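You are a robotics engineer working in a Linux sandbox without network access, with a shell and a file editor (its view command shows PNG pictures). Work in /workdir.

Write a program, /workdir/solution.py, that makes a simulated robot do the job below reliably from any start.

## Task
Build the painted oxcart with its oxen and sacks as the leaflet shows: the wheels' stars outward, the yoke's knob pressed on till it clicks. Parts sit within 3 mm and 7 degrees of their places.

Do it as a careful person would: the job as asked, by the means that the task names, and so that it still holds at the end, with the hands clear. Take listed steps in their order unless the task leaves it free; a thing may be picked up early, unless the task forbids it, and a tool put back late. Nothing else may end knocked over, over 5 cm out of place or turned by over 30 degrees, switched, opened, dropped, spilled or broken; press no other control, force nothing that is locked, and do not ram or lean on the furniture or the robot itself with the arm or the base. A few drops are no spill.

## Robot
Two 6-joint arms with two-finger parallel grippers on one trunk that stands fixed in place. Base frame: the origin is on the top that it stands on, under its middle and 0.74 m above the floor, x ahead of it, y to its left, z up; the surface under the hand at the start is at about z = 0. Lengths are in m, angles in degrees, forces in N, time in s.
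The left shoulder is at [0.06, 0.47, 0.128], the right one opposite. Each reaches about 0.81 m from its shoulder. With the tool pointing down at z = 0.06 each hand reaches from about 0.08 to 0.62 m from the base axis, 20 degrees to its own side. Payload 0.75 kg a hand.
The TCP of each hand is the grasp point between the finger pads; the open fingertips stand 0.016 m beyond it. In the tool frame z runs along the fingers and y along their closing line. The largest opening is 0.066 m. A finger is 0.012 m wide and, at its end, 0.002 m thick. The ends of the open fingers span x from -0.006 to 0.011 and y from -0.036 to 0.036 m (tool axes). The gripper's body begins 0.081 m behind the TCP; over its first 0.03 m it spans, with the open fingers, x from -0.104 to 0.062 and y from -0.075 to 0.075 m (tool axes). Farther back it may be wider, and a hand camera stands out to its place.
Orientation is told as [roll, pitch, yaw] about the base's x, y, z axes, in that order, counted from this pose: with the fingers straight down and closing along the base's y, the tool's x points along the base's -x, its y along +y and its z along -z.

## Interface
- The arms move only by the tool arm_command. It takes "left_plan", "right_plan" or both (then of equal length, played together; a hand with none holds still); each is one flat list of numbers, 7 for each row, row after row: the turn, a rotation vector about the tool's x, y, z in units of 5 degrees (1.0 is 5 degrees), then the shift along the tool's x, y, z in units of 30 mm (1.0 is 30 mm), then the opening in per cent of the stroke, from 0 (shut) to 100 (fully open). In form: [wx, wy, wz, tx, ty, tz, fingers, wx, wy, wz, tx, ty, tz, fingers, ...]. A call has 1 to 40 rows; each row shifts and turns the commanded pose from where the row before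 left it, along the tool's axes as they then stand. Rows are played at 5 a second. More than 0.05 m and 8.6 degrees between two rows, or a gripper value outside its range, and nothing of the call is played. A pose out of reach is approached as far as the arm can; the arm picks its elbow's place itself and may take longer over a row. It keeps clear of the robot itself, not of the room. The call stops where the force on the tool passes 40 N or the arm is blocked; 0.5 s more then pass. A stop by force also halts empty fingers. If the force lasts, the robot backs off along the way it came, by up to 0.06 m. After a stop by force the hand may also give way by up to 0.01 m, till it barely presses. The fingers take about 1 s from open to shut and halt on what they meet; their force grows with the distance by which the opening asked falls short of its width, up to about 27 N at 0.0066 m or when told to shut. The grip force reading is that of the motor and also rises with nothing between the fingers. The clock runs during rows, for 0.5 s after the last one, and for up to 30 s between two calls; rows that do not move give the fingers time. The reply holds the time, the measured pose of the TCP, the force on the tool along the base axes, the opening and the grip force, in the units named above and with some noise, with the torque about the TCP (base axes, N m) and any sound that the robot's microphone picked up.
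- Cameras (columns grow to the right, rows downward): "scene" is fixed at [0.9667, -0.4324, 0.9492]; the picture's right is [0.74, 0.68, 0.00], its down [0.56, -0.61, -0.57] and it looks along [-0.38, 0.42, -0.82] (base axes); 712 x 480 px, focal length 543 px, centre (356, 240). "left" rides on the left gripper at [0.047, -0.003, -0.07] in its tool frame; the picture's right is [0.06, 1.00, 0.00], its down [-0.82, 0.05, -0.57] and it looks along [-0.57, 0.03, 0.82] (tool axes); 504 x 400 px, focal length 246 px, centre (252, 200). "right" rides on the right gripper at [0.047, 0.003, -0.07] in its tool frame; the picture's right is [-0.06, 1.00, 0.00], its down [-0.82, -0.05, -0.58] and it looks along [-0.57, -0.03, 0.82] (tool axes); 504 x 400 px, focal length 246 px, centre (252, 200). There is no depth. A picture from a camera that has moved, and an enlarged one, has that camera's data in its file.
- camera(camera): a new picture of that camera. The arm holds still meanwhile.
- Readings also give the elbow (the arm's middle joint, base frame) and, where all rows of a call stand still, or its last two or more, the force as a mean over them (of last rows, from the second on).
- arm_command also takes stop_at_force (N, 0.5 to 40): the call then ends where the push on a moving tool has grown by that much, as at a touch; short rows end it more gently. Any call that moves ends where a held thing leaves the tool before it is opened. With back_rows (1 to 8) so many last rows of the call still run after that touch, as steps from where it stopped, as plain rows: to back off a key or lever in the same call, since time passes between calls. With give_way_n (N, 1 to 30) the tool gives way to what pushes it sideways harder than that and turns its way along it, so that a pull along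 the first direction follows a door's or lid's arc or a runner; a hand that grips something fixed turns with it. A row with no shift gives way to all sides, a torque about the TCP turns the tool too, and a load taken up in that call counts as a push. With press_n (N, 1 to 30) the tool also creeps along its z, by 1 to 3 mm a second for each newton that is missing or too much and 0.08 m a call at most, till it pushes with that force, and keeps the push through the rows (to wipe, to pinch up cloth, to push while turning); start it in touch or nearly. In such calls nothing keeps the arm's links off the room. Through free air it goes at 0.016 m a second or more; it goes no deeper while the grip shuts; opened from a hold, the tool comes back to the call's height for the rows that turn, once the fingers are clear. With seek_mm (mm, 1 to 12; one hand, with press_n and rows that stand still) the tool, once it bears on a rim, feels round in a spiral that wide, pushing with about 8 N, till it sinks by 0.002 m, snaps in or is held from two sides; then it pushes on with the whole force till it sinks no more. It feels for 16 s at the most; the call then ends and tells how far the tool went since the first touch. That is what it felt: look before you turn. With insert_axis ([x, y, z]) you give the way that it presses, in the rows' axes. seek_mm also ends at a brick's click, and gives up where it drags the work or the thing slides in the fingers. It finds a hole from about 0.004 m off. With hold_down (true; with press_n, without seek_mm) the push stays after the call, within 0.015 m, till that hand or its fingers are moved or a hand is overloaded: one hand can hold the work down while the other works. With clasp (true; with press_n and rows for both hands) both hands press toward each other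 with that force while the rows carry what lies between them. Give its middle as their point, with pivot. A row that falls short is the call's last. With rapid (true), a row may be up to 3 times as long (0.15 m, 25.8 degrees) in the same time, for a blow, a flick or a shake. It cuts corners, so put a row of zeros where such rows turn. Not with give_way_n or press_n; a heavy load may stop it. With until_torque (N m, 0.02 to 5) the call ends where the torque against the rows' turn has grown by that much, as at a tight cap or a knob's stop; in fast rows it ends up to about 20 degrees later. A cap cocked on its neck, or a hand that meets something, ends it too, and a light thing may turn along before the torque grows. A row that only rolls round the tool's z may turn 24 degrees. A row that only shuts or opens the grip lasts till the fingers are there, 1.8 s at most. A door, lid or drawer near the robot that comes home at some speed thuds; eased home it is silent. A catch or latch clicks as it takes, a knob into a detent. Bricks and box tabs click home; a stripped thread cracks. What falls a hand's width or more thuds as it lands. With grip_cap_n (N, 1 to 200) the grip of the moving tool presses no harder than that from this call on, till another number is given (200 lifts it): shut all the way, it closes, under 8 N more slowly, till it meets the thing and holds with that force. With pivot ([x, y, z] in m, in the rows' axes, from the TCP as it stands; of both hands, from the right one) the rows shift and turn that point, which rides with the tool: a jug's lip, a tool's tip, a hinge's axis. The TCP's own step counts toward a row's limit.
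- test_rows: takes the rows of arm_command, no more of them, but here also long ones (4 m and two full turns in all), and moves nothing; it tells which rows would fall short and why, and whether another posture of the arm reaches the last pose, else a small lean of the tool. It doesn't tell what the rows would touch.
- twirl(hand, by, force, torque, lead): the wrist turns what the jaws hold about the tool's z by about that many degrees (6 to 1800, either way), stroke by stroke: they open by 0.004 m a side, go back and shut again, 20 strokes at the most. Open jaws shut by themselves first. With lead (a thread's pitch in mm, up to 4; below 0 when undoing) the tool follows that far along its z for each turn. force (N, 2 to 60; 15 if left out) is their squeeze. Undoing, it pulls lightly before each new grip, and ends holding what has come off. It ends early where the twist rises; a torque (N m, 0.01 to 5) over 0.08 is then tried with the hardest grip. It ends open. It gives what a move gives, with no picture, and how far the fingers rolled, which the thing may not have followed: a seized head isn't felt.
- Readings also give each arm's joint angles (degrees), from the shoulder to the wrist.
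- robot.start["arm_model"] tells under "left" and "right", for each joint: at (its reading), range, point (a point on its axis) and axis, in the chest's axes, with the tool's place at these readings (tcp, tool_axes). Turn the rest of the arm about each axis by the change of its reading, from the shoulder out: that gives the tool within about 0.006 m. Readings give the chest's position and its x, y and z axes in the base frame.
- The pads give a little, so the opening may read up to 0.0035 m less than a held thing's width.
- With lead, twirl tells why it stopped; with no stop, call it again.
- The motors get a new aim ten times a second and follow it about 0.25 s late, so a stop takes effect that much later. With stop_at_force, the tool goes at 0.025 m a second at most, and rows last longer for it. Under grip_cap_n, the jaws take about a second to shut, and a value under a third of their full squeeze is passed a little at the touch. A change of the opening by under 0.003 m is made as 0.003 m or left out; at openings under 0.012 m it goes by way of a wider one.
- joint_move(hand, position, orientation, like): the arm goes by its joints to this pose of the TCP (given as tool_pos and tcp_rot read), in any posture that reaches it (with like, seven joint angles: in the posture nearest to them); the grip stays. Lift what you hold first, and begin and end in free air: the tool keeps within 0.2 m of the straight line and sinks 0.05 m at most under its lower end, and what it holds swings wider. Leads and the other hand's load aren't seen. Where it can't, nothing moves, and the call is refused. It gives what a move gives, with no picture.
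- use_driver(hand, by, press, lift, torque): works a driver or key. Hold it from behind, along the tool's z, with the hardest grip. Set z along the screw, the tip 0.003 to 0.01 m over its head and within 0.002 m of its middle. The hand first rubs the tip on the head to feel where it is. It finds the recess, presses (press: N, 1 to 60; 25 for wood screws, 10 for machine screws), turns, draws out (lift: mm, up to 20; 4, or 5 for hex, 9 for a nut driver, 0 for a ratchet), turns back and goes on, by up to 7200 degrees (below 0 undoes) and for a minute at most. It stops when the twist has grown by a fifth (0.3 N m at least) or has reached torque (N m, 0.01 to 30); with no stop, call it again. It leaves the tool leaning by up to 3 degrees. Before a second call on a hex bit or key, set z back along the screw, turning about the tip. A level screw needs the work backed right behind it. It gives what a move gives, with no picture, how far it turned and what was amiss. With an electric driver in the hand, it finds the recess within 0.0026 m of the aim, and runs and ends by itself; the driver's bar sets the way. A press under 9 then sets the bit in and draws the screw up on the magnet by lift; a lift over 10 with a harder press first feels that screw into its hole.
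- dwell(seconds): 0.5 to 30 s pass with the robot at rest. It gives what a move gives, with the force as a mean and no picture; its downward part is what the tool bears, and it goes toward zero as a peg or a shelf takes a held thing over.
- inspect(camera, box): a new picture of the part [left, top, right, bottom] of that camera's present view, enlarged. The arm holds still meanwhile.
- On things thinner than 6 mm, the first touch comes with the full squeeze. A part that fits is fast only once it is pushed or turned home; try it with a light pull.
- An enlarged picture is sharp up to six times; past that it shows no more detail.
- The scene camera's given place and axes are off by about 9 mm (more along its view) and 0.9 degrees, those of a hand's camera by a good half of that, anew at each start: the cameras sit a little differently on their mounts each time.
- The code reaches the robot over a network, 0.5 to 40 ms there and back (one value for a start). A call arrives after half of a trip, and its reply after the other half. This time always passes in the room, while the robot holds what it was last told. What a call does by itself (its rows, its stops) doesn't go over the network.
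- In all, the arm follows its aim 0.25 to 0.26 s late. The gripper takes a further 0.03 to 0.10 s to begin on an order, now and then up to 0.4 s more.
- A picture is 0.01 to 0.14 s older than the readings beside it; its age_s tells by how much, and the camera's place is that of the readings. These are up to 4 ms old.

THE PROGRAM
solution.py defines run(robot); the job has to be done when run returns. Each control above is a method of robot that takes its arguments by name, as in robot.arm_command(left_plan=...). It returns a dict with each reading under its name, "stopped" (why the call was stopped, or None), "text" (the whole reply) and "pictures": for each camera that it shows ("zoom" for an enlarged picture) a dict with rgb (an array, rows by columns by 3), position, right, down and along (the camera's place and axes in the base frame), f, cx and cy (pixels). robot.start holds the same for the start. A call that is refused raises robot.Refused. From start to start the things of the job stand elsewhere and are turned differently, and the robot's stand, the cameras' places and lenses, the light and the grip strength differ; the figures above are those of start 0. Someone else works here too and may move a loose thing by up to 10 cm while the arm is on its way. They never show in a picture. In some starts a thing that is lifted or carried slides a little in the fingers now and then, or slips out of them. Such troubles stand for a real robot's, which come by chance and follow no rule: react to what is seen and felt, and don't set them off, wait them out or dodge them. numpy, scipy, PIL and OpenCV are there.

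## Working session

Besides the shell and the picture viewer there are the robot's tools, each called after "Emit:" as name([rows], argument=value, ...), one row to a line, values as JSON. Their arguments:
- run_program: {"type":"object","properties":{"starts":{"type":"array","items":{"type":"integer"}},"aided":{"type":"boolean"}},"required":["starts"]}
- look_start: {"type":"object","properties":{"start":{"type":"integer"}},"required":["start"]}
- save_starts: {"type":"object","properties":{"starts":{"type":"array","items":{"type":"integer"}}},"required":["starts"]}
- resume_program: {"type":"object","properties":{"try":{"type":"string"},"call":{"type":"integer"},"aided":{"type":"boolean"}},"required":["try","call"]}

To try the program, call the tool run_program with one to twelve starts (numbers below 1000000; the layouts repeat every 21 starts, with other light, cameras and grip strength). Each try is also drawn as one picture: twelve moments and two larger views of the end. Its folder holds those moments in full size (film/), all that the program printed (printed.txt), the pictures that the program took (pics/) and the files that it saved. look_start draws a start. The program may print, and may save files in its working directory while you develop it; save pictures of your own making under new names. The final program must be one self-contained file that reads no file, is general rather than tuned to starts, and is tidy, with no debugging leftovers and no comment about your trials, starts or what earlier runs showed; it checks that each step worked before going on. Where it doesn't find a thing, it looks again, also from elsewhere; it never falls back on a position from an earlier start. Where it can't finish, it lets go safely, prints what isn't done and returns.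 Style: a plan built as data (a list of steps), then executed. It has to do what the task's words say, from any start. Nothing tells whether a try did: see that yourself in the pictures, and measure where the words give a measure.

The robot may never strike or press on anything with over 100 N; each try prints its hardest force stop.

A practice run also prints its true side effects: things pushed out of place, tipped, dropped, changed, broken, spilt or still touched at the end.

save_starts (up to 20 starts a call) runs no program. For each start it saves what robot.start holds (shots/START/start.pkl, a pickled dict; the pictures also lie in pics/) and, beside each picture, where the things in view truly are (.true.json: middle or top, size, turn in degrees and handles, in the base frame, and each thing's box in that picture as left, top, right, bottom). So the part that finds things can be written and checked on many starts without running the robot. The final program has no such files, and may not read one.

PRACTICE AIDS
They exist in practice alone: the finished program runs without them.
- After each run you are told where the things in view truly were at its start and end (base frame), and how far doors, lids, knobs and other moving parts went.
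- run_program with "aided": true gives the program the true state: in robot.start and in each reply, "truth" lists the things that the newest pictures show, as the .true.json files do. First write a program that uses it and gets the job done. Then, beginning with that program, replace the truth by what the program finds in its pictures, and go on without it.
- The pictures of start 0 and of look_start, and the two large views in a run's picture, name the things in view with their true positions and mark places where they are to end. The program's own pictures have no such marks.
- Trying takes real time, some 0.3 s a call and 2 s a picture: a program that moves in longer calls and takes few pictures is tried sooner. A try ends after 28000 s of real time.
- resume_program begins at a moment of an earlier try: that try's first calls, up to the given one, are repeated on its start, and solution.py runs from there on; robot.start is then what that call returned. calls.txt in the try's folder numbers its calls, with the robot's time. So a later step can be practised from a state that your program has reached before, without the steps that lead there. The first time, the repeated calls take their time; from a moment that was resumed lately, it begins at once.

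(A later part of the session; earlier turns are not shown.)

```bash
cd /workdir && cat src/a_geom.py src/b_shape.py src/c_parts.py
```

```text
"""Builds the painted oxcart: finds each part in the pictures, plans a grip, sets the part in and checks it."""
import itertools
import time
from collections import Counter, namedtuple
from functools import lru_cache

import cv2
import numpy as np
from scipy import ndimage
from scipy.spatial import ConvexHull
from scipy.spatial.transform import Rotation

MM = 0.001
DEG = np.pi / 180
EX, EY, EZ = np.eye(3)
BOTH = (-1, 1)
TWIST_UNITS = np.array([DEG] * 3 + [MM] * 3)
SIDE = {"left": 1, "right": -1}
OTHER = {"left": "right", "right": "left"}


# ---------------------------------------------------------------- rigid motions

def unit(v):
    v = np.asarray(v, float)
    return v / np.maximum(np.linalg.norm(v, axis=-1, keepdims=True), 1e-12)


def norm(v):
    return np.linalg.norm(v, axis=-1)


def rot(vector):
    """Rotation matrix of a rotation vector (radians)."""
    return cv2.Rodrigues(np.asarray(vector, float))[0]


def rotvec(matrix):
    return Rotation.from_matrix(matrix).as_rotvec()


def pose(position=(0, 0, 0), rotation=None):
    out = np.eye(4)
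    out[:3, 3] = position
    if rotation is not None:
        out[:3, :3] = rotation
    return out


def flat_pose(x, y, z, yaw=0.0):
    return pose((x, y, z), rot(EZ * yaw))


def inv(t):
    return pose(-t[:3, :3].T @ t[:3, 3], t[:3, :3].T)


def carry(t, points):
    return np.asarray(points, float) @ t[:3, :3].T + t[:3, 3]


def shifted(t, by):
    return pose(t[:3, 3] + by, t[:3, :3])


def nudged(t, twist):
    """The pose turned about its own origin and shifted, both in base axes."""
    return pose(t[:3, 3] + twist[3:], rot(twist[:3]) @ t[:3, :3])


def twist_between(a, b):
    """The twist that nudges pose a to pose b."""
    return np.r_[rotvec(b[:3, :3] @ a[:3, :3].T), b[:3, 3] - a[:3, 3]]


def gap_between(a, b):
    twist = twist_between(a, b)
    return norm(twist[3:]), norm(twist[:3])


def yaw_of(t):
    return np.arctan2(t[1, 0], t[0, 0])


def wrap(angle):
    return (angle + np.pi) % (2 * np.pi) - np.pi


def line(a, b, step, turn):
    """Poses from a (left out) to b, no farther apart than step and turn."""
    twist = twist_between(a, b)
    count = max(1, int(np.ceil(max(norm(twist[3:]) / step, norm(twist[:3]) / turn))))
    return [nudged(a, twist * (i + 1) / count) for i in range(count)]


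def spread(*sizes):
    """Covariance of a pose from its spreads: three in degrees, three in mm."""
    return np.diag((TWIST_UNITS * sizes) ** 2)


def tool_rotation(closing, approach):
    z = unit(approach)
    y = unit(closing - z * (closing @ z))
    return np.stack([np.cross(y, z), y, z], 1)


# ---------------------------------------------------------------- arm kinematics

DOWN = np.diag([-1.0, 1.0, -1.0])
UPPER_ARM, UPPER_BEND, FOREARM, WRIST = 0.3059, 11.22 * DEG, 0.300, 0.1998
JOINT_LOW = np.array([-100, -60, -80, -150, 15, -160]) * DEG
JOINT_HIGH = np.array([100, 67, 70, 150, 118, 160]) * DEG
FLANGE = np.array([[0.0, 0, 1], [0, 1, 0], [-1, 0, 0]])


def arm_frames(shoulder, q):
    """Tool pose, with each joint's axis and a point on it, for the joint angles q."""
    axes, points = [], []
    r, p = np.eye(3), np.array(shoulder, float)
    upper = UPPER_ARM * np.array([np.sin(UPPER_BEND), 0, np.cos(UPPER_BEND)])
    links = (0 * EX, upper, 0 * EX, FOREARM * EX, 0 * EX, WRIST * EX)
    for axis, angle, link in zip((EZ, EY, EY, EX, EY, EX), q, links):
        axes.append(r @ axis)
        points.append(p)
        r = r @ rot(axis * angle)
        p = p + r @ link
    return pose(p, r @ FLANGE), np.array(axes), np.array(points)


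def jacobian(shoulder, q):
    tool, axes, points = arm_frames(shoulder, q)
    return np.vstack([axes.T, np.cross(axes, tool[:3, 3] - points).T])


def gravity_torques(q):
    tool, axes, points = arm_frames((0, 0, 0), q)
    links = ((0.8, 0.3 * points[1] + 0.7 * points[2], 1), (0.75, 0.38 * points[2] + 0.62 * points[4], 2),
             (0.75, 0.6 * points[4] + 0.4 * tool[:3, 3], 5))
    return sum(mass * (np.cross(centre - points, -9.8 * EZ) * axes).sum(1) * (np.arange(6) <= last)
               for mass, centre, last in links)


def joints_for(shoulder, tools):
    """Joint angles (elbow up, wrist bent down) and shoulder-wrist span for tool poses."""
    tools = np.asarray(tools)
    w = tools[..., :3, 3] - WRIST * tools[..., :3, 2] - shoulder
    span = norm(w)
    d = np.clip(span, 0.05, UPPER_ARM + FOREARM - 1e-6)
    q1 = np.arctan2(w[..., 1], w[..., 0])
    lift = np.arccos((UPPER_ARM ** 2 + d ** 2 - FOREARM ** 2) / (2 * UPPER_ARM * d))
    inner = np.arccos((UPPER_ARM ** 2 + FOREARM ** 2 - d ** 2) / (2 * UPPER_ARM * FOREARM))
    q2 = np.arctan2(np.hypot(w[..., 0], w[..., 1]), w[..., 2]) - lift - UPPER_BEND
    q3 = np.pi / 2 - inner + UPPER_BEND
    s1, c1, s, c = np.sin(q1), np.cos(q1), np.sin(q2 + q3), np.cos(q2 + q3)
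    fore = np.stack([np.stack([c1 * c, s1 * c, -s], -1), np.stack([-s1, c1, 0 * s], -1),
                     np.stack([c1 * s, s1 * s, c], -1)], -2)
    m = fore @ tools[..., :3, :3] @ FLANGE.T
    q4 = np.arctan2(m[..., 1, 0], -m[..., 2, 0])
    q5 = np.arccos(np.clip(m[..., 0, 0], -1, 1))
    q6 = np.arctan2(m[..., 0, 1], m[..., 0, 2])
    return np.stack([q1, q2, q3, q4, q5, q6], -1), span


def read_joints(reply, hand):
    """The reply's joint angles in the sense that arm_frames uses."""
    a = np.array(reply[hand + "_joint angles"])[[0, 1, 3, 4, 5, 6]] * DEG
    s = -SIDE[hand]
    return a * [s, 1, 1, s, 1, s] - [0, 0, np.pi / 2, 0, 0, 0]


def read_tool(reply, hand):
    turn = Rotation.from_euler("xyz", reply[hand + "_tcp_rot"], degrees=True).as_matrix()
    return pose(reply[hand + "_tool_pos"], turn @ DOWN)


# ---------------------------------------------------------------- shapes (drawn in mm)

def box(x0, x1, y0, y1, z0, z1):
    return np.array(list(itertools.product((x0, x1), (y0, y1), (z0, z1))), float)


def bevelled(corners, by):
    inward = by * np.sign(corners.mean(0) - corners)
    return np.vstack([corners + inward * (1 - axis) for axis in np.eye(3)])


def post(x, y, half, z0, z1):
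    return box(x - half, x + half, y - half, y + half, z0, z1)


def turned(profile, at=(0, 0, 0), axis=2, sides=24):
    """A solid of revolution from (height, radius) pairs."""
    a = np.arange(sides) * 2 * np.pi / sides
    rings = [np.stack([r * np.cos(a), r * np.sin(a), h + 0 * a], 1) for h, r in profile]
    return np.roll(np.vstack(rings), axis + 1, 1) + at


def sawn(outline, half, y=0):
    """A slab across y from an (x, z) outline."""
    return np.array([(x, y + s * half, z) for x, z in outline for s in (-1, 1)], float)


def mirrored(outline):
    return list(outline) + [(-x, z) for x, z in outline]


class Shape:
    """Painted convex pieces, with what is needed to draw them and to keep clear of them."""

    def __init__(self, pieces):
        self.paints = np.array([paint for paint, _ in pieces])
        self.corners, self.faces, self.triangles, edges = [], [], [], []
        for index, (_, points) in enumerate(pieces):
            points = points * MM
            hull = ConvexHull(points)
            planes, face = np.unique(hull.equations.round(6) + 0.0, axis=0, return_inverse=True)
            self.corners.append(points[hull.vertices])
            self.faces.append(planes)
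            self.triangles.extend(points[hull.simplices])
            for i, k in itertools.product(range(len(face)), range(3)):
                j = hull.neighbors[i, k]
                if i < j and planes[face[i], :3] @ planes[face[j], :3] < 0.9999:
                    a, b = points[np.delete(hull.simplices[i], k)]
                    edges.append(np.r_[a, b, planes[face[i], :3], planes[face[j], :3], index])
        self.edges = np.array(edges)
        self.points = np.vstack(self.corners)
        self.lows = np.array([c.min(0) for c in self.corners])
        self.highs = np.array([c.max(0) for c in self.corners])
        self.middle = (self.points.min(0) + self.points.max(0)) / 2
        self.radius = norm(self.points - self.middle).max()
        self.bounds = box(*np.c_[self.points.min(0), self.points.max(0)].ravel())

    @lru_cache(maxsize=None)
    def skin(self, spacing):
        """Points about this far apart all over the surface."""
        points = [self.points]
        for a, b, c in self.triangles:
            count = 1 + int(norm([b - a, c - a, c - b]).max() / spacing)
            u, v = np.tril_indices(count + 1)
            points.append(a + (np.outer(u - v, b - a) + np.outer(v, c - a)) / count)
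        points = np.vstack(points)
        return points[np.unique((points / spacing).round(), axis=0, return_index=True)[1]]

    def cast(self, origin, rays):
        """Depth, piece and surface normal where each ray first meets the shape."""
        depth, piece, normal = np.full(len(rays), np.inf), np.full(len(rays), -1), np.zeros((len(rays), 3))
        to = (self.lows + self.highs) / 2 - origin
        near = norm(to) ** 2 - (unit(rays) @ to.T) ** 2 < (norm(self.highs - self.lows) / 2) ** 2
        for k in np.flatnonzero(near.any(0)):
            rows, planes = np.flatnonzero(near[:, k]), self.faces[k]
            rate = rays[rows] @ planes[:, :3].T + 1e-12
            t = -(planes[:, :3] @ origin + planes[:, 3]) / rate
            entries = np.where(rate < 0, t, -np.inf)
            enter = entries.max(1)
            hit = (enter < np.where(rate > 0, t, np.inf).min(1)) & (enter > 0) & (enter < depth[rows])
            rows = rows[hit]
            depth[rows], piece[rows], normal[rows] = enter[hit], k, planes[entries[hit].argmax(1), :3]
        return depth, piece, normal

    def clearance(self, points, far):
        """How far each point stays outside the shape, up to far."""
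        out, columns = np.full(len(points), far), points.T.copy()
        for low, high, planes in zip(self.lows, self.highs, self.faces):
            rows = np.flatnonzero(((columns > low[:, None] - far) & (columns < high[:, None] + far)).all(0))
            if len(rows):
                out[rows] = np.minimum(out[rows], (planes[:, :3] @ columns[:, rows] + planes[:, 3:]).max(0))
        return out


class Frame:
    """A pose in the base frame, which may ride on another frame."""

    def __init__(self, local=None, carrier=None):
        self.local, self.carrier = local, carrier

    @property
    def pose(self):
        return self.carrier.pose @ self.local if self.carrier else self.local

    @pose.setter
    def pose(self, place):
        self.local = inv(self.carrier.pose) @ place if self.carrier else place

    def ride_on(self, carrier):
        place, self.carrier = self.pose, carrier
        self.pose = place

    def chain(self):
        return [self] + (self.carrier.chain() if self.carrier else [])


class Body(Frame):
    def __init__(self, kind, local=None, carrier=None):
        super().__init__(local, carrier)
        self.kind, self.shape = kind, SHAPES[kind]

    @property
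    def middle(self):
        return carry(self.pose, self.shape.middle)


def clearance(points, bodies, far):
    """How far each point stays clear of the table and the bodies, up to far."""
    flat = points.reshape(-1, 3)
    least, columns = np.minimum(flat[:, 2], far), flat.T.copy()
    for body in bodies:
        corners = carry(body.pose, body.shape.bounds)
        rows = np.flatnonzero(((columns > corners.min(0)[:, None] - far) & (columns < corners.max(0)[:, None] + far)).all(0))
        if len(rows):
            least[rows] = np.minimum(least[rows], body.shape.clearance(carry(inv(body.pose), flat[rows]), far))
    return least.reshape(points.shape[:-1])


# ---------------------------------------------------------------- paints

# Ranges of hue (degrees), saturation and brightness.
PAINTS = {
    "red": (7, 18, 0.5, 1, 55, 255), "crimson": (-12, 5, 0.5, 1, 45, 255),
    "yellow": (38, 54, 0.68, 1, 55, 255), "brass": (33, 50, 0.6, 1, 30, 255),
    "green": (100, 175, 0.3, 1, 12, 160), "blue": (200, 250, 0.25, 1, 15, 220),
    "tan": (31, 42, 0.42, 0.7, 55, 220), "wood": (23, 33, 0.45, 0.85, 40, 220),
    "plate": (12, 25, 0.3, 0.9, 20, 95), "felt": (40, 170, 0, 0.27, 55, 200),
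    "white": (20, 90, 0, 0.3, 120, 255), "black": (-180, 180, 0, 0.33, 0, 55),
    "finger": (-180, 180, 0, 0.25, 0, 85), "hole": (-180, 180, 0, 1, 0, 80),
    "star": (-180, 180, 0, 1, 90, 255), "page": (20, 90, 0, 0.3, 100, 255)}


def features(rgb):
    """Hue, chroma and brightness."""
    rgb = np.asarray(rgb, np.float32)
    hsv = cv2.cvtColor(rgb.reshape(1, -1, 3), cv2.COLOR_RGB2HSV).reshape(rgb.shape)
    return np.stack([hsv[..., 0], hsv[..., 1] * hsv[..., 2], hsv[..., 2]], -1)


def likeness(feature, paint):
    """How well these colours pass for the paint, from 0 to 1."""
    hue, chroma, value = np.moveaxis(feature, -1, 0)
    h0, h1, s0, s1, v0, v1 = PAINTS[paint]
    off_hue = np.maximum(np.abs((hue - (h0 + h1) / 2 + 180) % 360 - 180) - (h1 - h0) / 2, 0)
    saturation = chroma / (value + 8)
    off = ((off_hue / (1.2 + 130 / (chroma + 1))) ** 2
           + ((saturation - np.clip(saturation, s0, s1)) / 0.08) ** 2
           + (np.log((value + 8) / (np.clip(value, v0, v1) + 8)) / 0.22) ** 2)
    return 1 / (1 + off / 3) ** 2


# ---------------------------------------------------------------- the kit and the gripper (mm)

FELT_TOP, PLATE_TOP, DECK_TOP = 10, 16, 92
AXLE_X, AXLE_Z, POLE_PIN_X = -75, 68, 115


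def bed_pieces():
    pieces = [
        ("plate", bevelled(box(-153.9, 153.9, -87.9, 87.9, 0, 15.7), 1)), ("plain", post(AXLE_X, 0, 12, 15, 60)),
        ("red", box(-143.8, -6.2, -51, 51, 78.2, DECK_TOP)), ("yellow", box(-6.2, 126.9, -6, 6, 78.3, 89.9)),
        ("blue", box(-83.9, -66.1, -54.4, 54.4, 60.1, 78.2)), ("brass", post(POLE_PIN_X, 0, 3, 89.9, 101.5)),
        ("brass", turned([(101, 2.4), (109.4, 2.4), (111, 1.5)], (POLE_PIN_X, 0, 0), sides=12)),
        ("wood", turned([(-88.8, 6), (88.8, 6)], (AXLE_X, 0, AXLE_Z), axis=1))]
    for s in BOTH:
        pieces += [("hole", post(AXLE_X + a * 58, s * 40, 5.1, DECK_TOP, DECK_TOP + 0.02)) for a in BOTH]
        pieces += [("hole", turned([(5, 2.2), (6.01, 2.2)], (AXLE_X, s * 80, AXLE_Z), sides=12))]
        pieces += [("plate", box(x0, x1, s * y0, s * y1, 15, 21.5)) for x0, x1, y0, y1 in (
            (23.5, 116.5, 20.6, 24.3), (23.5, 116.5, 55.7, 59.4), (23.5, 27.5, 20.6, 59.4), (112.5, 116.5, 20.6, 59.4))]
    return pieces


def tray_pieces(inward):
    pieces = [("felt", box(-69.0, 239.5, -104.6, 174.4, 0, FELT_TOP)), ("wood", box(-34.8, 34.8, -9.8, 9.8, 10, 22)),
              ("wood", box(-49.8, -30.2, 75.2, 124.8, 10, 22)), ("wood", box(-29.3, 29.3, -80.5, -59.5, 10, 31.0)),
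              ("plain", box(-42, 42, -74, -66, 10, 18)), ("wood", turned([(10, 8.9), (28, 8.9)], (105, -70, 0)))]
    pieces += [("wood", turned([(10, 13.4), (24.5, 13.4)], (105, y, 0))) for y in (-10, 50)]
    return [(paint, points * [1, inward, 1]) for paint, points in pieces]


def ox_pieces(hide):
    trunk = [(18.6, 65.0), (6.7, 73.5), (-56.35, 65.0), (-59.65, 48.55), (-52.35, 33.2), (-7, 28.9), (18.6, 34.15)]
    pieces = [(hide, sawn(trunk, 13.5)), (hide, sawn([(39.2, 66.3), (18.6, 65.0), (18.6, 36), (39.2, 49.55)], 8.5)),
              (hide, sawn([(39.2, 68.55), (39.2, 48), (56.3, 40), (62.85, 46), (50.95, 68.55)], 9.9)),
              ("green", box(-57.7, 24.95, -14.3, 14.3, 0, 5.85))]
    for s in BOTH:
        pieces += [(hide, box(x - 4.7, x + 4.7, s * 4.6, s * 12.2, 5.85, 34)) for x in (10.75, -47.1)]
        pieces += [("horn", np.vstack([box(44, 50, s * 9, s * 10, 62, 68), box(45, 49, s * 18, s * 20, 67, 71),
                                       box(47, 49, s * 22, s * 23, 80, 81)]))]
    return pieces


def yoke_pieces():
    cuts = [(0, 0), (20.45, 0.15), (32.95, 5), (47.2, 5), (60.05, -0.15), (67, 2.1)]
    pieces = [("yellow" if i == 2 else "blue", sawn([(s * x, z + h) for x, z in cuts[i:i + 2] for h in (0, 11.85)], 6.5))
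              for i in range(5) for s in BOTH]
    return pieces + [("blue", turned([(0, 9.45), (11.85, 9.45)])), ("hole", post(0, 0, 3.0, -0.02, 12.2))]


def finger_pieces(side):
    def slab(rows):
        return np.array([(x, side * y, z) for x, z, back in rows for y in (0.108 * (16 - z) - 0.1, back)])

    blade = [(-0.6, 16, 0.6), (9.4, 16, 0.6), (-18.7, -31.6, 21.7), (18.9, -31.6, 21.7),
             (-25.7, -50, 26.2), (22.6, -50, 26.2)]
    knuckle = [(16.7, -33.4, 22.2), (24.9, -40.4, 23.9), (27.4, -44.8, 24.9), (27.4, -49.8, 26.2),
               (22.9, -55.7, 26), (15, -55, 26)]
    return [("finger", slab(blade)), ("finger", slab(knuckle)), ("robot", box(-19, 19, side * 7, side * 25, -72, -50))]


SHAPES = {name: Shape(pieces) for name, pieces in {
    "bed": bed_pieces(), "right tray": tray_pieces(1), "left tray": tray_pieces(-1),
    "leaflet": [("page", sawn([(0, 7), (-150, 266), (-153, 265), (-3, 6)], 210.5)),
                ("plain", sawn([(-250, 0), (-153, 260), (-4, 0)], 209))],
    "wheel": [("black", turned([(-3.95, 50.9), (3.95, 50.9)], sides=64)),
              ("red", turned([(-3.97, 50), (-3.95, 50)], sides=64)),
              ("star", turned([(3.95, 50), (3.97, 50)], sides=64)),
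              ("blue", turned([(3.95, 10.35), (12.8, 10.35)])), ("hole", turned([(-4, 6.25), (12.82, 6.25)]))],
    "linchpin": [("yellow", turned([(15.25, 6.2), (25.85, 6.2), (29, 2.6), (30, 1)])),
                 ("brass", turned([(0, 1.9), (15.25, 1.9)], sides=12))],
    "stake": [("green", post(0, 0, 4.05, 0, 51.75)), ("green", post(0, 0, 4.95, -11.45, 0))] + [
        ("green", np.vstack([box(2.8, 8.0, 2.8, 8.0, 0, 44.55), box(4.95, 8.0, 4.95, 8.0, 0, 49.75)]) * [a, b, 1])
        for a in BOTH for b in BOTH],
    "side": [("red", sawn(mirrored([(52.85, 0), (52.85, 40.05), (49, 42.6), (27, 45.7), (0, 46.65)]), 2.5))],
    "gate": [("blue", sawn(mirrored([(35.25, 0), (35.25, 44.0), (30, 51), (17, 57.95), (0, 60.55)]), 2.3))],
    "sack": [("tan", turned([(0, 17.9), (6, 23), (20, 23.85), (32, 23.85), (44, 20.65), (54, 8.65)])),
             ("tan", turned([(54, 6), (67.65, 12.5)], sides=12)),
             ("crimson", turned([(54.7, 8.75), (58.6, 8.75)], sides=12)),
             ("green", turned([(15.95, 23.85), (19.6, 23.85)])), ("green", turned([(23.7, 23.85), (27.4, 23.85)]))],
    "white ox": ox_pieces("white"), "black ox": ox_pieces("black"), "yoke": yoke_pieces(),
    "knob": [("crimson", turned([(0, 7.7), (9.45, 7.7)])),
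             ("crimson", turned([(9.45, 7.4), (15.0, 7.4), (16.5, 0.25)])),
             ("hole", turned([(-0.02, 3), (0, 3)], sides=12))],
    "finger 1": finger_pieces(1), "finger -1": finger_pieces(-1),
    "palm": [("robot", box(-20, 20, -75, 75, -100, -70)), ("robot", box(-32, 32, -30, 30, -210, -95)),
             ("robot", box(-104, -30, -25, 25, -145, -88))],
    "lens": [("robot", sawn([(39, -72), (51, -60), (63, -72), (51, -85), (20, -83), (20, -74)], 11))],
    "work space": [("plain", box(-165, 165, -135, 135, 0, 200))],
    "link": [("robot", box(-35, 335, -30, 30, -30, 30))]}.items()}

# A hold is a point to pinch, the line that the jaws close along, the width there, a cost, and the
# angles by which the tapering fingers may lean on the part.
Hold = namedtuple("Hold", "point closing width cost leans", defaults=((0, -5, 5),))
# A kind has a telling paint, a symmetry about its z (0: round), the sides it may rest on, and holds.
Kind = namedtuple("Kind", "paint fold rests holds", defaults=((),))
UPRIGHT = (0, 0, -1)
OXEN = ("white ox", "black ox")
OX_RESTS = (UPRIGHT, (0, 1, -0.1), (0, -1, -0.1))
OX_HOLDS = (Hold((7, 0, 58), EY, 27, 0.5), Hold((-15, 0, 56), EY, 27, 0), Hold((-36, 0, 54), EY, 27, 1),
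            Hold((-15, 7, 50), EZ, 41, 1), Hold((-15, -7, 50), EZ, 41, 1))
KINDS = {
    "bed": Kind("red", 1, (UPRIGHT,)), "leaflet": Kind("page", 1, (UPRIGHT,)),
    "left tray": Kind("felt", 1, (UPRIGHT,)), "right tray": Kind("felt", 1, (UPRIGHT,)),
    "wheel": Kind("black", 0, (UPRIGHT, (0.22, 0, 0.98), (1, 0, 0)),
                  (Hold((34, 0, 0), EZ, 8, 0), Hold((0, 0, 10), EX, 21, 4, (0,)))),
    "linchpin": Kind("yellow", 0, (UPRIGHT, (1, 0, -0.12)),
                     (Hold((0, 0, 21.5), EX, 12, 0, (0,)), Hold((0, 2, 21.5), EX, 12, 2, (0,)))),
    "stake": Kind("green", 4, (UPRIGHT, (1, 0, 0)),
                  (Hold((0, 0, 25), EX, 16, 0), Hold((0, 0, 39), EX, 16, 0.3), Hold((0, 0, 6), EX, 16, 2, (0,)))),
    "side": Kind("red", 2, (UPRIGHT, (0, 1, 0)),
                 (Hold((0, 0, 33), EY, 4.6, 0), Hold((28, 0, 33), EY, 4.6, 2), Hold((0, 2.2, 23.4), EZ, 47, 2, (0,)))),
    "gate": Kind("blue", 2, (UPRIGHT, (0, 1, 0)),
                 (Hold((0, 0, 42), EY, 4.6, 0), Hold((0, 0, 52), EY, 4.6, 0.7), Hold((20, 0, 46), EY, 4.6, 2),
                  Hold((24, 0, 12), EY, 4.6, 2, (0,)), Hold((0, 2.2, 30.2), EZ, 60, 2, (0,)))),
    "sack": Kind("tan", 0, (UPRIGHT, (1, 0, 0)), (Hold((0, 0, 59), EX, 22, 0, (0,)), Hold((0, 0, 28), EX, 47, 0, (0,)))),
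    "white ox": Kind("white", 1, OX_RESTS, OX_HOLDS), "black ox": Kind("black", 1, OX_RESTS, OX_HOLDS),
    "yoke": Kind("blue", 2, (UPRIGHT, (0, 1, 0), (0, 0, 1)),
                 (Hold((22, 0, 8), EY, 13, 0), Hold((40, 0, 11), EY, 13, 0.4), Hold((53, 0, 9.5), EY, 13, 1.5),
                  Hold((40, 0, 11), EZ, 12, 1))),
    "knob": Kind("crimson", 0, (UPRIGHT, (1, 0, 0), (0, 0, 1)),
                 (Hold((0, 0, 8.5), EX, 15.3, 0, (0,)), Hold((0, 2.5, 8.5), EX, 15.3, 2.5, (0,))))}


def nearest_twin(kind, place, like):
    """Of the poses that look the same as place, the one that is turned most like the other."""
    m, fold = place[:3, :3].T @ like[:3, :3], KINDS[kind].fold
    turn = np.arctan2(m[1, 0] - m[0, 1], m[0, 0] + m[1, 1])
    return place @ flat_pose(0, 0, 0, turn - wrap(turn * fold) / fold if fold else turn)


def mismatch(kind, a, b):
    """Distance and angle between two poses of a kind of thing."""
    middle = pose(SHAPES[kind].middle)
    return gap_between(nearest_twin(kind, a, b) @ middle, b @ middle)


def racked_parts(inward):
    """The parts that a tray holds in its racks, with their places on it."""
    return [("side", flat_pose(0, 0, 0.01)), ("gate", flat_pose(-0.04, 0.1 * inward, 0.01, np.pi / 2)),
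            ("wheel", pose((0, -0.0695 * inward, 0.061), tool_rotation(EZ, -inward * EY))),
            ("stake", flat_pose(0.105, -0.01 * inward, 0.024)), ("stake", flat_pose(0.105, 0.05 * inward, 0.024))]


# ---------------------------------------------------------------- the plan

# Each step sets a kind of part at a place on the bed. The part goes in along way; it meets its seat
# depth mm before it is home, and comes straight from lead mm before that.
Step = namedtuple("Step", "name kind place way depth lead")


def standing(name, kind, x, y, z, yaw, depth, lead):
    return Step(name, kind, flat_pose(x * MM, y * MM, z * MM, yaw * DEG), -EZ, depth * MM, lead * MM)


PLAN = [
    *(Step(f"{side} wheel", "wheel", pose(np.array([AXLE_X, s * 59.2, AXLE_Z]) * MM, tool_rotation(EZ, s * EY)),
           -s * EY, 33.6 * MM, 14 * MM) for side, s in SIDE.items()),
    *(standing(f"{side} linchpin", "linchpin", AXLE_X, s * 80, 59, 0, 15, 16) for side, s in SIDE.items()),
    *(standing(f"{end} {side} stake", "stake", AXLE_X + e * 58, s * 40, DECK_TOP, 0, 12, 16)
      for end, e in (("front", 1), ("rear", -1)) for side, s in SIDE.items()),
    *(standing(f"{side} side", "side", AXLE_X, s * 40, DECK_TOP, 0, 53, 16) for side, s in SIDE.items()),
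    standing("front gate", "gate", AXLE_X + 58, 0, DECK_TOP, 90, 53, 16),
    standing("rear gate", "gate", AXLE_X - 58, 0, DECK_TOP, 90, 53, 16),
    standing("front sack", "sack", AXLE_X + 27, 0, DECK_TOP, 0, 0, 75),
    standing("rear sack", "sack", AXLE_X - 27, 0, DECK_TOP, 0, 0, 75),
    standing("white ox", "white ox", 86.6, -40, PLATE_TOP, 0, 6, 25),
    standing("black ox", "black ox", 86.6, 40, PLATE_TOP, 0, 6, 25),
    standing("yoke", "yoke", POLE_PIN_X, 0, 90, 90, 21, 16),
    standing("knob", "knob", POLE_PIN_X, 0, 102, 0, 9, 16)]
```

```bash
cd /workdir && cat src/d_see.py src/e_find.py
```

```text
# ---------------------------------------------------------------- pictures

def camera_pose(shot):
    axes = np.stack([shot["right"], shot["down"], shot["along"]], 1)
    return pose(shot["position"], Rotation.from_matrix(axes).as_matrix())


class Picture:
    def __init__(self, shot, eye):
        self.rgb, self.eye, self.f = np.asarray(shot["rgb"]), eye, shot["f"]
        self.centre = np.array([shot["cx"], shot["cy"]]) - 0.5
        self.size = np.array(self.rgb.shape[1::-1])

    def project(self, points):
        local = carry(inv(self.eye.pose), points)
        return self.centre + self.f * local[..., :2] / np.maximum(local[..., 2:], 1e-3), local[..., 2]

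    def rays(self, pixels):
        flat = (np.asarray(pixels, float) - self.centre) / self.f
        return np.concatenate([flat, np.ones_like(flat[..., :1])], -1) @ self.eye.pose[:3, :3].T

    def shows(self, pixels, margin=0):
        return ((pixels >= margin) & (pixels <= self.size - 1 - margin)).all(-1)

    def may_show(self, body):
        pixel, depth = self.project(body.middle)
        return depth > 0.01 and self.shows(pixel, -body.shape.radius * self.f / depth)

    def colours(self, pixels):
        grid = np.ascontiguousarray(pixels, np.float32).reshape(len(pixels), -1, 2)
        got = cv2.remap(self.rgb, grid, None, cv2.INTER_LINEAR, borderMode=cv2.BORDER_REPLICATE)
        return got.reshape(*np.shape(pixels)[:-1], 3).astype(np.float32)

    def cast(self, pixels, bodies):
        """Depth, body number, paint and normal of what the model expects at these pixels."""
        rays = self.rays(pixels)
        depth, which = np.full(len(rays), np.inf), np.full(len(rays), -1)
        paint, normal = np.full(len(rays), "", "U8"), np.zeros((len(rays), 3))
        origin, ways = self.eye.pose[:3, 3], unit(rays)
        for number, body in enumerate(bodies):
            to, r = body.middle - origin, body.pose[:3, :3]
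            rows = np.flatnonzero(to @ to - (ways @ to) ** 2 < body.shape.radius ** 2)
            if len(rows) and norm(to) > 0.03:
                d, piece, n = body.shape.cast(carry(inv(body.pose), origin), rays[rows] @ r)
                hit = d < depth[rows]
                rows = rows[hit]
                depth[rows], which[rows], normal[rows] = d[hit], number, n[hit] @ r.T
                paint[rows] = body.shape.paints[piece[hit]]
        return depth, which, paint, normal


def outline(picture, body, bodies, count=260):
    """Points on the edges of a body that should show: place, outward normal, paints on both sides."""
    e = body.shape.edges
    e = e[np.isin(body.shape.paints[e[:, 12].astype(int)], list(PAINTS))]
    view = carry(inv(body.pose), picture.eye.pose[:3, 3]) - e[:, :3]
    front_a, front_b = (e[:, 6:9] * view).sum(1) > 0, (e[:, 9:12] * view).sum(1) > 0
    e = e[(front_a != front_b) | (front_a & ((e[:, 6:9] * e[:, 9:12]).sum(1) < 0.5))]
    a, b = carry(body.pose, e[:, :3]), carry(body.pose, e[:, 3:6])
    lengths = np.r_[0, np.cumsum(norm(np.cross(b - a, unit(a - picture.eye.pose[:3, 3]))))]
    along = (np.arange(count * 12) + 0.5) / (count * 12) * lengths[-1]
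    k = np.searchsorted(lengths, along) - 1
    points = a[k] + (b - a)[k] * ((along - lengths[k]) / np.diff(lengths)[k])[:, None]
    pixels, depth = picture.project(points)
    keep = np.flatnonzero(picture.shows(pixels, 5) & (depth > 0.02))
    if len(keep) < 3:
        return None
    spacing = lengths[-1] / (count * 12) * picture.f / np.median(depth[keep])
    keep = keep[::max(1, len(keep) // count, int(2 / spacing))]
    points, pixels, depth, k = points[keep], pixels[keep], depth[keep], k[keep]
    tangent = unit(picture.project(points + 1e-4 * unit(b - a)[k])[0] - pixels)
    normals = tangent[:, ::-1] * [1, -1]
    bodies = [body] + [other for other in bodies if other is not body]
    n = len(points)
    sides = picture.cast(np.vstack([pixels - normals * 0.05, pixels + normals * 0.05,
                                    pixels - normals * 2.5, pixels + normals * 2.5]), bodies)
    d, which, paint, facing = (v.reshape(4, n, *v.shape[1:]) for v in sides)
    own = body.shape.paints[e[k, 12].astype(int)]
    mine = (which[:2] == 0) & (paint[:2] == own) & (np.abs(d[:2] - depth) < 0.6 * MM)
    inner, rows = np.where(mine[0], 0, 1), np.arange(n)
    outer = 1 - inner
    normals[inner == 1] *= -1
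    flat = ((facing[0] * facing[1]).sum(1) > 0.7) | (own == "finger")
    keep = mine.any(0) & (d[:2].min(0) > depth - 0.6 * MM) & ~(flat & (paint[0] == paint[1]))
    keep &= paint[2 + inner, rows] == own
    return points[keep], normals[keep], own[keep], paint[2 + outer, rows][keep]


def find_edges(picture, points, normals, inner, outer, reach):
    """How far along its normal each expected edge truly lies (pixels), and how sure that is."""
    pixels, depth = picture.project(points)
    span = float(np.clip(reach * picture.f / np.median(depth), 2.5, 150))
    step = max(1.0, span / 40)
    half = int(span / step) + 4
    t = np.arange(-half, half + 1) * step
    across = normals[:, None, ::-1] * [1, -1]
    spots = pixels[:, None] + t[:, None] * normals[:, None]
    colour = sum(picture.colours(spots + s * across) for s in (-1.2, 0, 1.2)) / 3
    colour = ndimage.gaussian_filter1d(colour, 0.7, axis=1)
    slope = norm(np.gradient(np.log(colour + 25), axis=1))
    score = slope ** 2 / (slope ** 2 + 0.05 ** 2) * (slope / (slope + 0.1)) ** 0.5
    for paint in np.unique(inner):
        rows = inner == paint
        like = likeness(features(colour[rows]), paint)
        behind, ahead = np.roll(like, 2, 1), np.roll(like, -2, 1)
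        same = (outer[rows] == paint)[:, None]
        score[rows] *= behind * np.where(same, ahead, 1 - 0.8 * ahead)
    peak = (slope >= np.roll(slope, 1, 1)) & (slope > np.roll(slope, -1, 1))
    score *= peak * np.exp(-0.5 * (t / span) ** 2) * (np.abs(t) <= span)
    best, rows = np.clip(score.argmax(1), 1, len(t) - 2), np.arange(len(points))
    a, b, c = slope[rows, best - 1], slope[rows, best], slope[rows, best + 1]
    fine = np.clip(0.5 * (a - c) / np.minimum(a - 2 * b + c, -1e-6), -0.5, 0.5)
    return t[best] + fine * step, score[rows, best]


def fit(sights, loose, bodies, reaches):
    """Move the loose frames till the model's edges lie on those in the pictures.

    sights: (picture, body) pairs; loose: frame -> covariance of its pose; reaches: how far to search (mm).
    Returns for each sight how many edges agree and how many should show, and each frame's covariance.
    """
    slot = {frame: slice(6 * i, 6 * i + 6) for i, frame in enumerate(loose)}
    expected = {frame: Frame(frame.local, frame.carrier) for frame in loose}
    for reach in reaches:
        found = {}
        for picture, body in sights:
            seen = outline(picture, body, bodies)
            if seen is not None and len(seen[0]) >= 3:
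                offset, sure = find_edges(picture, *seen, reach * MM)
                target = (picture.project(seen[0])[0] * seen[1]).sum(1) + offset
                found[picture, body] = carry(inv(body.pose), seen[0]), seen[1], target, sure
        for softness in (0.8, 0.5, 0.3, 0.2, 0.2):
            h, g = np.zeros((6 * len(slot),) * 2), np.zeros(6 * len(slot))
            votes = {sight: (0, 0) for sight in sights}
            for frame, at in slot.items():
                h[at, at] = np.linalg.inv(loose[frame])
                g[at] = h[at, at] @ twist_between(frame.pose, expected[frame].pose)
            for (picture, body), (local, normals, target, sure) in found.items():
                points = carry(body.pose, local)
                pixels, depth = picture.project(points)
                miss = target - (pixels * normals).sum(1)
                zoom = picture.f / np.maximum(depth, 0.02)
                pull = np.c_[normals, -((pixels - picture.centre) * normals).sum(1) / picture.f]
                pull = zoom[:, None] * pull @ picture.eye.pose[:3, :3].T
                noise = np.hypot(0.5, 0.15 * MM * zoom)
                weight = sure / (1 + (miss / np.maximum(noise * 1.5, softness * reach * MM * zoom)) ** 2) ** 2
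                weight /= noise ** 2 * (1 + len(miss) / 40)
                j = np.zeros((len(miss), len(g)))
                for frames, sign in ((body.chain(), 1), (picture.eye.chain(), -1)):
                    for frame in slot.keys() & frames:
                        j[:, slot[frame]] += sign * np.c_[np.cross(points - frame.pose[:3, 3], pull), pull]
                h += j.T @ (j * weight[:, None])
                g += j.T @ (weight * miss)
                votes[picture, body] = np.sum((sure > 0.1) & (np.abs(miss) < 3 * noise)), len(miss)
            change = np.linalg.solve(h, g)
            for frame, at in slot.items():
                frame.pose = nudged(frame.pose, change[at])
    covariance = np.linalg.inv(h)
    return Fit(votes, {frame: covariance[at, at] for frame, at in slot.items()})


class Fit(namedtuple("Fit", "votes covariance")):
    def count(self, bodies, eye=None):
        """How many edges of these bodies agree, and how many should show."""
        return sum((np.array(vote) for (picture, body), vote in self.votes.items()
                    if body in bodies and eye in (None, picture.eye)), np.zeros(2))

    def share(self, bodies, eye=None):
        agreeing, expected = self.count(bodies, eye)
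        return agreeing / (expected + 5)

    def credit(self, body, eye=None):
        """Like share, but a body that can't be seen counts as agreeing."""
        agreeing, expected = self.count([body], eye)
        return (agreeing + 12) / (expected + 12)


# ---------------------------------------------------------------- finding things

TABLE = np.array([[0.24, -0.62], [0.78, 0.66]])


def shrunk(picture, scale):
    size = np.maximum((picture.size * min(scale, 1)).round().astype(int), 8)
    scale = size / picture.size
    cx, cy = (picture.centre + 0.5) * scale
    rgb = cv2.resize(picture.rgb, tuple(size.tolist()), interpolation=cv2.INTER_AREA)
    return Picture({"rgb": rgb, "f": picture.f * scale.mean(), "cx": cx, "cy": cy}, picture.eye)


def drawn(picture, bodies, low, high):
    """The paints and depths that the bodies would show in this part of the picture."""
    grid = np.stack(np.meshgrid(np.arange(low[0], high[0]), np.arange(low[1], high[1])), -1)
    depth, _, paint, _ = picture.cast(grid.reshape(-1, 2), bodies)
    return paint.reshape(grid.shape[:2]), depth.reshape(grid.shape[:2])


class Evidence:
    """For each pixel of a shrunk picture, how much it speaks for each paint of a body."""

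    def __init__(self, picture, body, others, pixels=24):
        depth = picture.project(body.middle)[1]
        self.body, self.picture = body, shrunk(picture, pixels * depth / (picture.f * body.shape.radius))
        known, known_depth = drawn(self.picture, others, (0, 0), self.picture.size)
        self.hidden = known_depth < depth - body.shape.radius / 2
        feature, self.maps = features(self.picture.rgb), {}
        for paint in set(body.shape.paints) & set(PAINTS) - {"hole"}:
            like = likeness(feature, paint)
            taken = ndimage.binary_dilation(known == paint)
            weight = np.log((like + 0.1) / (max(like.mean(), 0.2) + 0.1))
            weight = np.where(taken, np.minimum(weight, 0), weight) * ~self.hidden
            self.maps[paint] = weight.astype(np.float32)

    def best_shift(self, place, span):
        """Slide the body's image by up to span pixels: summed evidence, its mean and the shift."""
        trial = Body(self.body.kind, place)
        corners = self.picture.project(carry(place, trial.shape.points))[0]
        corners = np.clip(corners, -span - 2, self.picture.size + span + 2)
        low, high = np.floor(corners.min(0)).astype(int), np.ceil(corners.max(0)).astype(int) + 1
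        paints = drawn(self.picture, [trial], low, high)[0]
        window = np.float32([[1, 0, span - low[0]], [0, 1, span - low[1]]])
        size = tuple((high - low + 2 * span).tolist())
        total = sum(cv2.matchTemplate(cv2.warpAffine(weight, window, size), np.float32(paints == paint), cv2.TM_CCORR)
                    for paint, weight in self.maps.items())
        _, score, _, at = cv2.minMaxLoc(total)
        free = cv2.warpAffine(np.float32(~self.hidden), window, size)[at[1]:, at[0]:][:len(paints), :paints.shape[1]]
        return score, score / (5 + (np.isin(paints, list(self.maps)) * free).sum()), np.array(at) - span

    def slide(self, place, span):
        """The pose slid level to where its image fits best, and the evidence for it."""
        score, _, shift = self.best_shift(place, span)
        middle, origin = carry(place, self.body.shape.middle), self.picture.eye.pose[:3, 3]
        ray = self.picture.rays(self.picture.project(middle)[0] + shift)
        return score, shifted(place, origin + ray * (middle[2] - origin[2]) / ray[2] - middle)


def floor_height(points, floors):
    """Height of the table, tray, plate or deck under each point."""
    height = np.zeros(np.shape(points)[:-1])
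    for body in floors:
        local = carry(inv(body.pose), points)[..., :2]
        for low, high in zip(body.shape.lows, body.shape.highs):
            if (high - low)[:2].min() > 0.08:
                over = ((local > low[:2]) & (local < high[:2])).all(-1) & (points[..., 2] > high[2])
                height = np.maximum(height, over * high[2])
    return height


def rest_rotations(kind, step):
    """Each way that a kind of thing may lie, at each heading that looks different."""
    for number, down in enumerate(KINDS[kind].rests):
        lying = Rotation.align_vectors([-EZ], [unit(down)])[0].as_matrix()
        fold = KINDS[kind].fold if abs(down[2]) == 1 else 1
        for yaw in np.arange(0, 360 / fold, step) if fold else [0]:
            yield number, rot(EZ * yaw * DEG) @ lying


def resting_on_ray(shape, rotation, origin, ray, floors):
    """The pose of a thing that lies on some floor with its middle on this ray."""
    half = (rotation @ shape.middle)[2] - (shape.points @ rotation[2]).min()
    for level in (DECK_TOP, PLATE_TOP, FELT_TOP, 0):
        middle = origin + ray * (level * MM + half - origin[2]) / ray[2]
        if floor_height(middle, floors) > (level - 1) * MM:
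            break
    return pose(middle - rotation @ shape.middle, rotation)


def commonness(rgb, region):
    """For each pixel, how many pixels of the region have nearly its colour."""
    light = np.log(rgb + 16.0)
    tone = np.stack([light[..., 1] / 0.15, (light[..., 0] - light[..., 1]) / 0.06 + 48,
                     (light[..., 1] - light[..., 2]) / 0.08 + 48], -1).astype(int) @ [10000, 100, 1]
    return np.bincount(tone[region], minlength=tone.max() + 1)[tone]


def likely_spots(picture, body, others, count):
    """Points over the table where patches of the body's telling paint are left unexplained."""
    paint, origin = KINDS[body.kind].paint, picture.eye.pose[:3, 3]
    known = drawn(picture, others, (0, 0), picture.size)[0]
    rays = picture.rays(np.stack(np.meshgrid(*map(np.arange, picture.size)), -1))
    height = min(body.shape.middle[2], 0.04) + FELT_TOP * MM
    depth = (height - origin[2]) / np.minimum(rays[..., 2], -0.05)
    spots = origin + rays * depth[..., None]
    inside = ((spots[..., :2] > TABLE[0]) & (spots[..., :2] < TABLE[1])).all(-1)
    if not inside.any():
        return
    taken = ndimage.binary_dilation(np.isin(known, [paint, "star", "page", "finger", "robot"]))
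    size = min(body.shape.radius, 0.12) * picture.f / np.median(depth[inside])
    feature = features(picture.rgb)
    like = likeness(feature, paint) * (inside & ~taken) / (1 + commonness(picture.rgb, inside) / size ** 2)
    like = cv2.GaussianBlur(np.float32(like), None, max(size / 4, 1.0))
    for _ in range(count):
        _, peak, _, at = cv2.minMaxLoc(like)
        if peak < 0.04:
            return
        yield spots[at[1], at[0]]
        cv2.circle(like, at, int(size) + 3, 0, -1)


def identify(picture, body, spot, others, floors):
    """Try each way that the body may lie near a spot; returns how well the best fits, and its pose."""
    origin = picture.eye.pose[:3, 3]
    trials = [(rest, resting_on_ray(body.shape, rotation, origin, spot - origin, floors))
              for rest, rotation in rest_rotations(body.kind, 12)]
    trial = Body(body.kind, trials[0][1])
    evidence = Evidence(picture, trial, others)
    ranked = sorted(((*evidence.slide(place, 26), rest) for rest, place in trials), key=lambda t: -t[0])
    chosen, results = [], [(0.0, 0.0, None)]
    for score, place, rest in ranked:
        rivals = [other for other, other_rest in chosen if other_rest == rest]
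        if score > 0.6 * ranked[0][0] > 0 and len(rivals) < 4 and all(
                mismatch(body.kind, place, other)[1] > 40 * DEG for other in rivals):
            chosen.append((place, rest))
    reach = np.clip(body.shape.radius / MM / 8, 2, 16)
    for place, _ in chosen[:8]:
        place = evidence.slide(place, 4)[1]
        trial.pose = resting_on_ray(body.shape, place[:3, :3], origin, carry(place, body.shape.middle) - origin, floors)
        lean = 6 if floors else 1
        for scale in (1, 0.7, 0.4):
            agree = fit([(picture, trial)], {trial: spread(lean, lean, 15, 20, 20, 3)}, others,
                        (reach * scale, reach * scale * 0.6)).share([trial])
        score, mean, _ = evidence.best_shift(trial.pose, 0)
        results.append((score * agree, agree * min(mean, 0.8) / 0.8, trial.pose))
    return max(results, key=lambda t: t[0])[1:]
```

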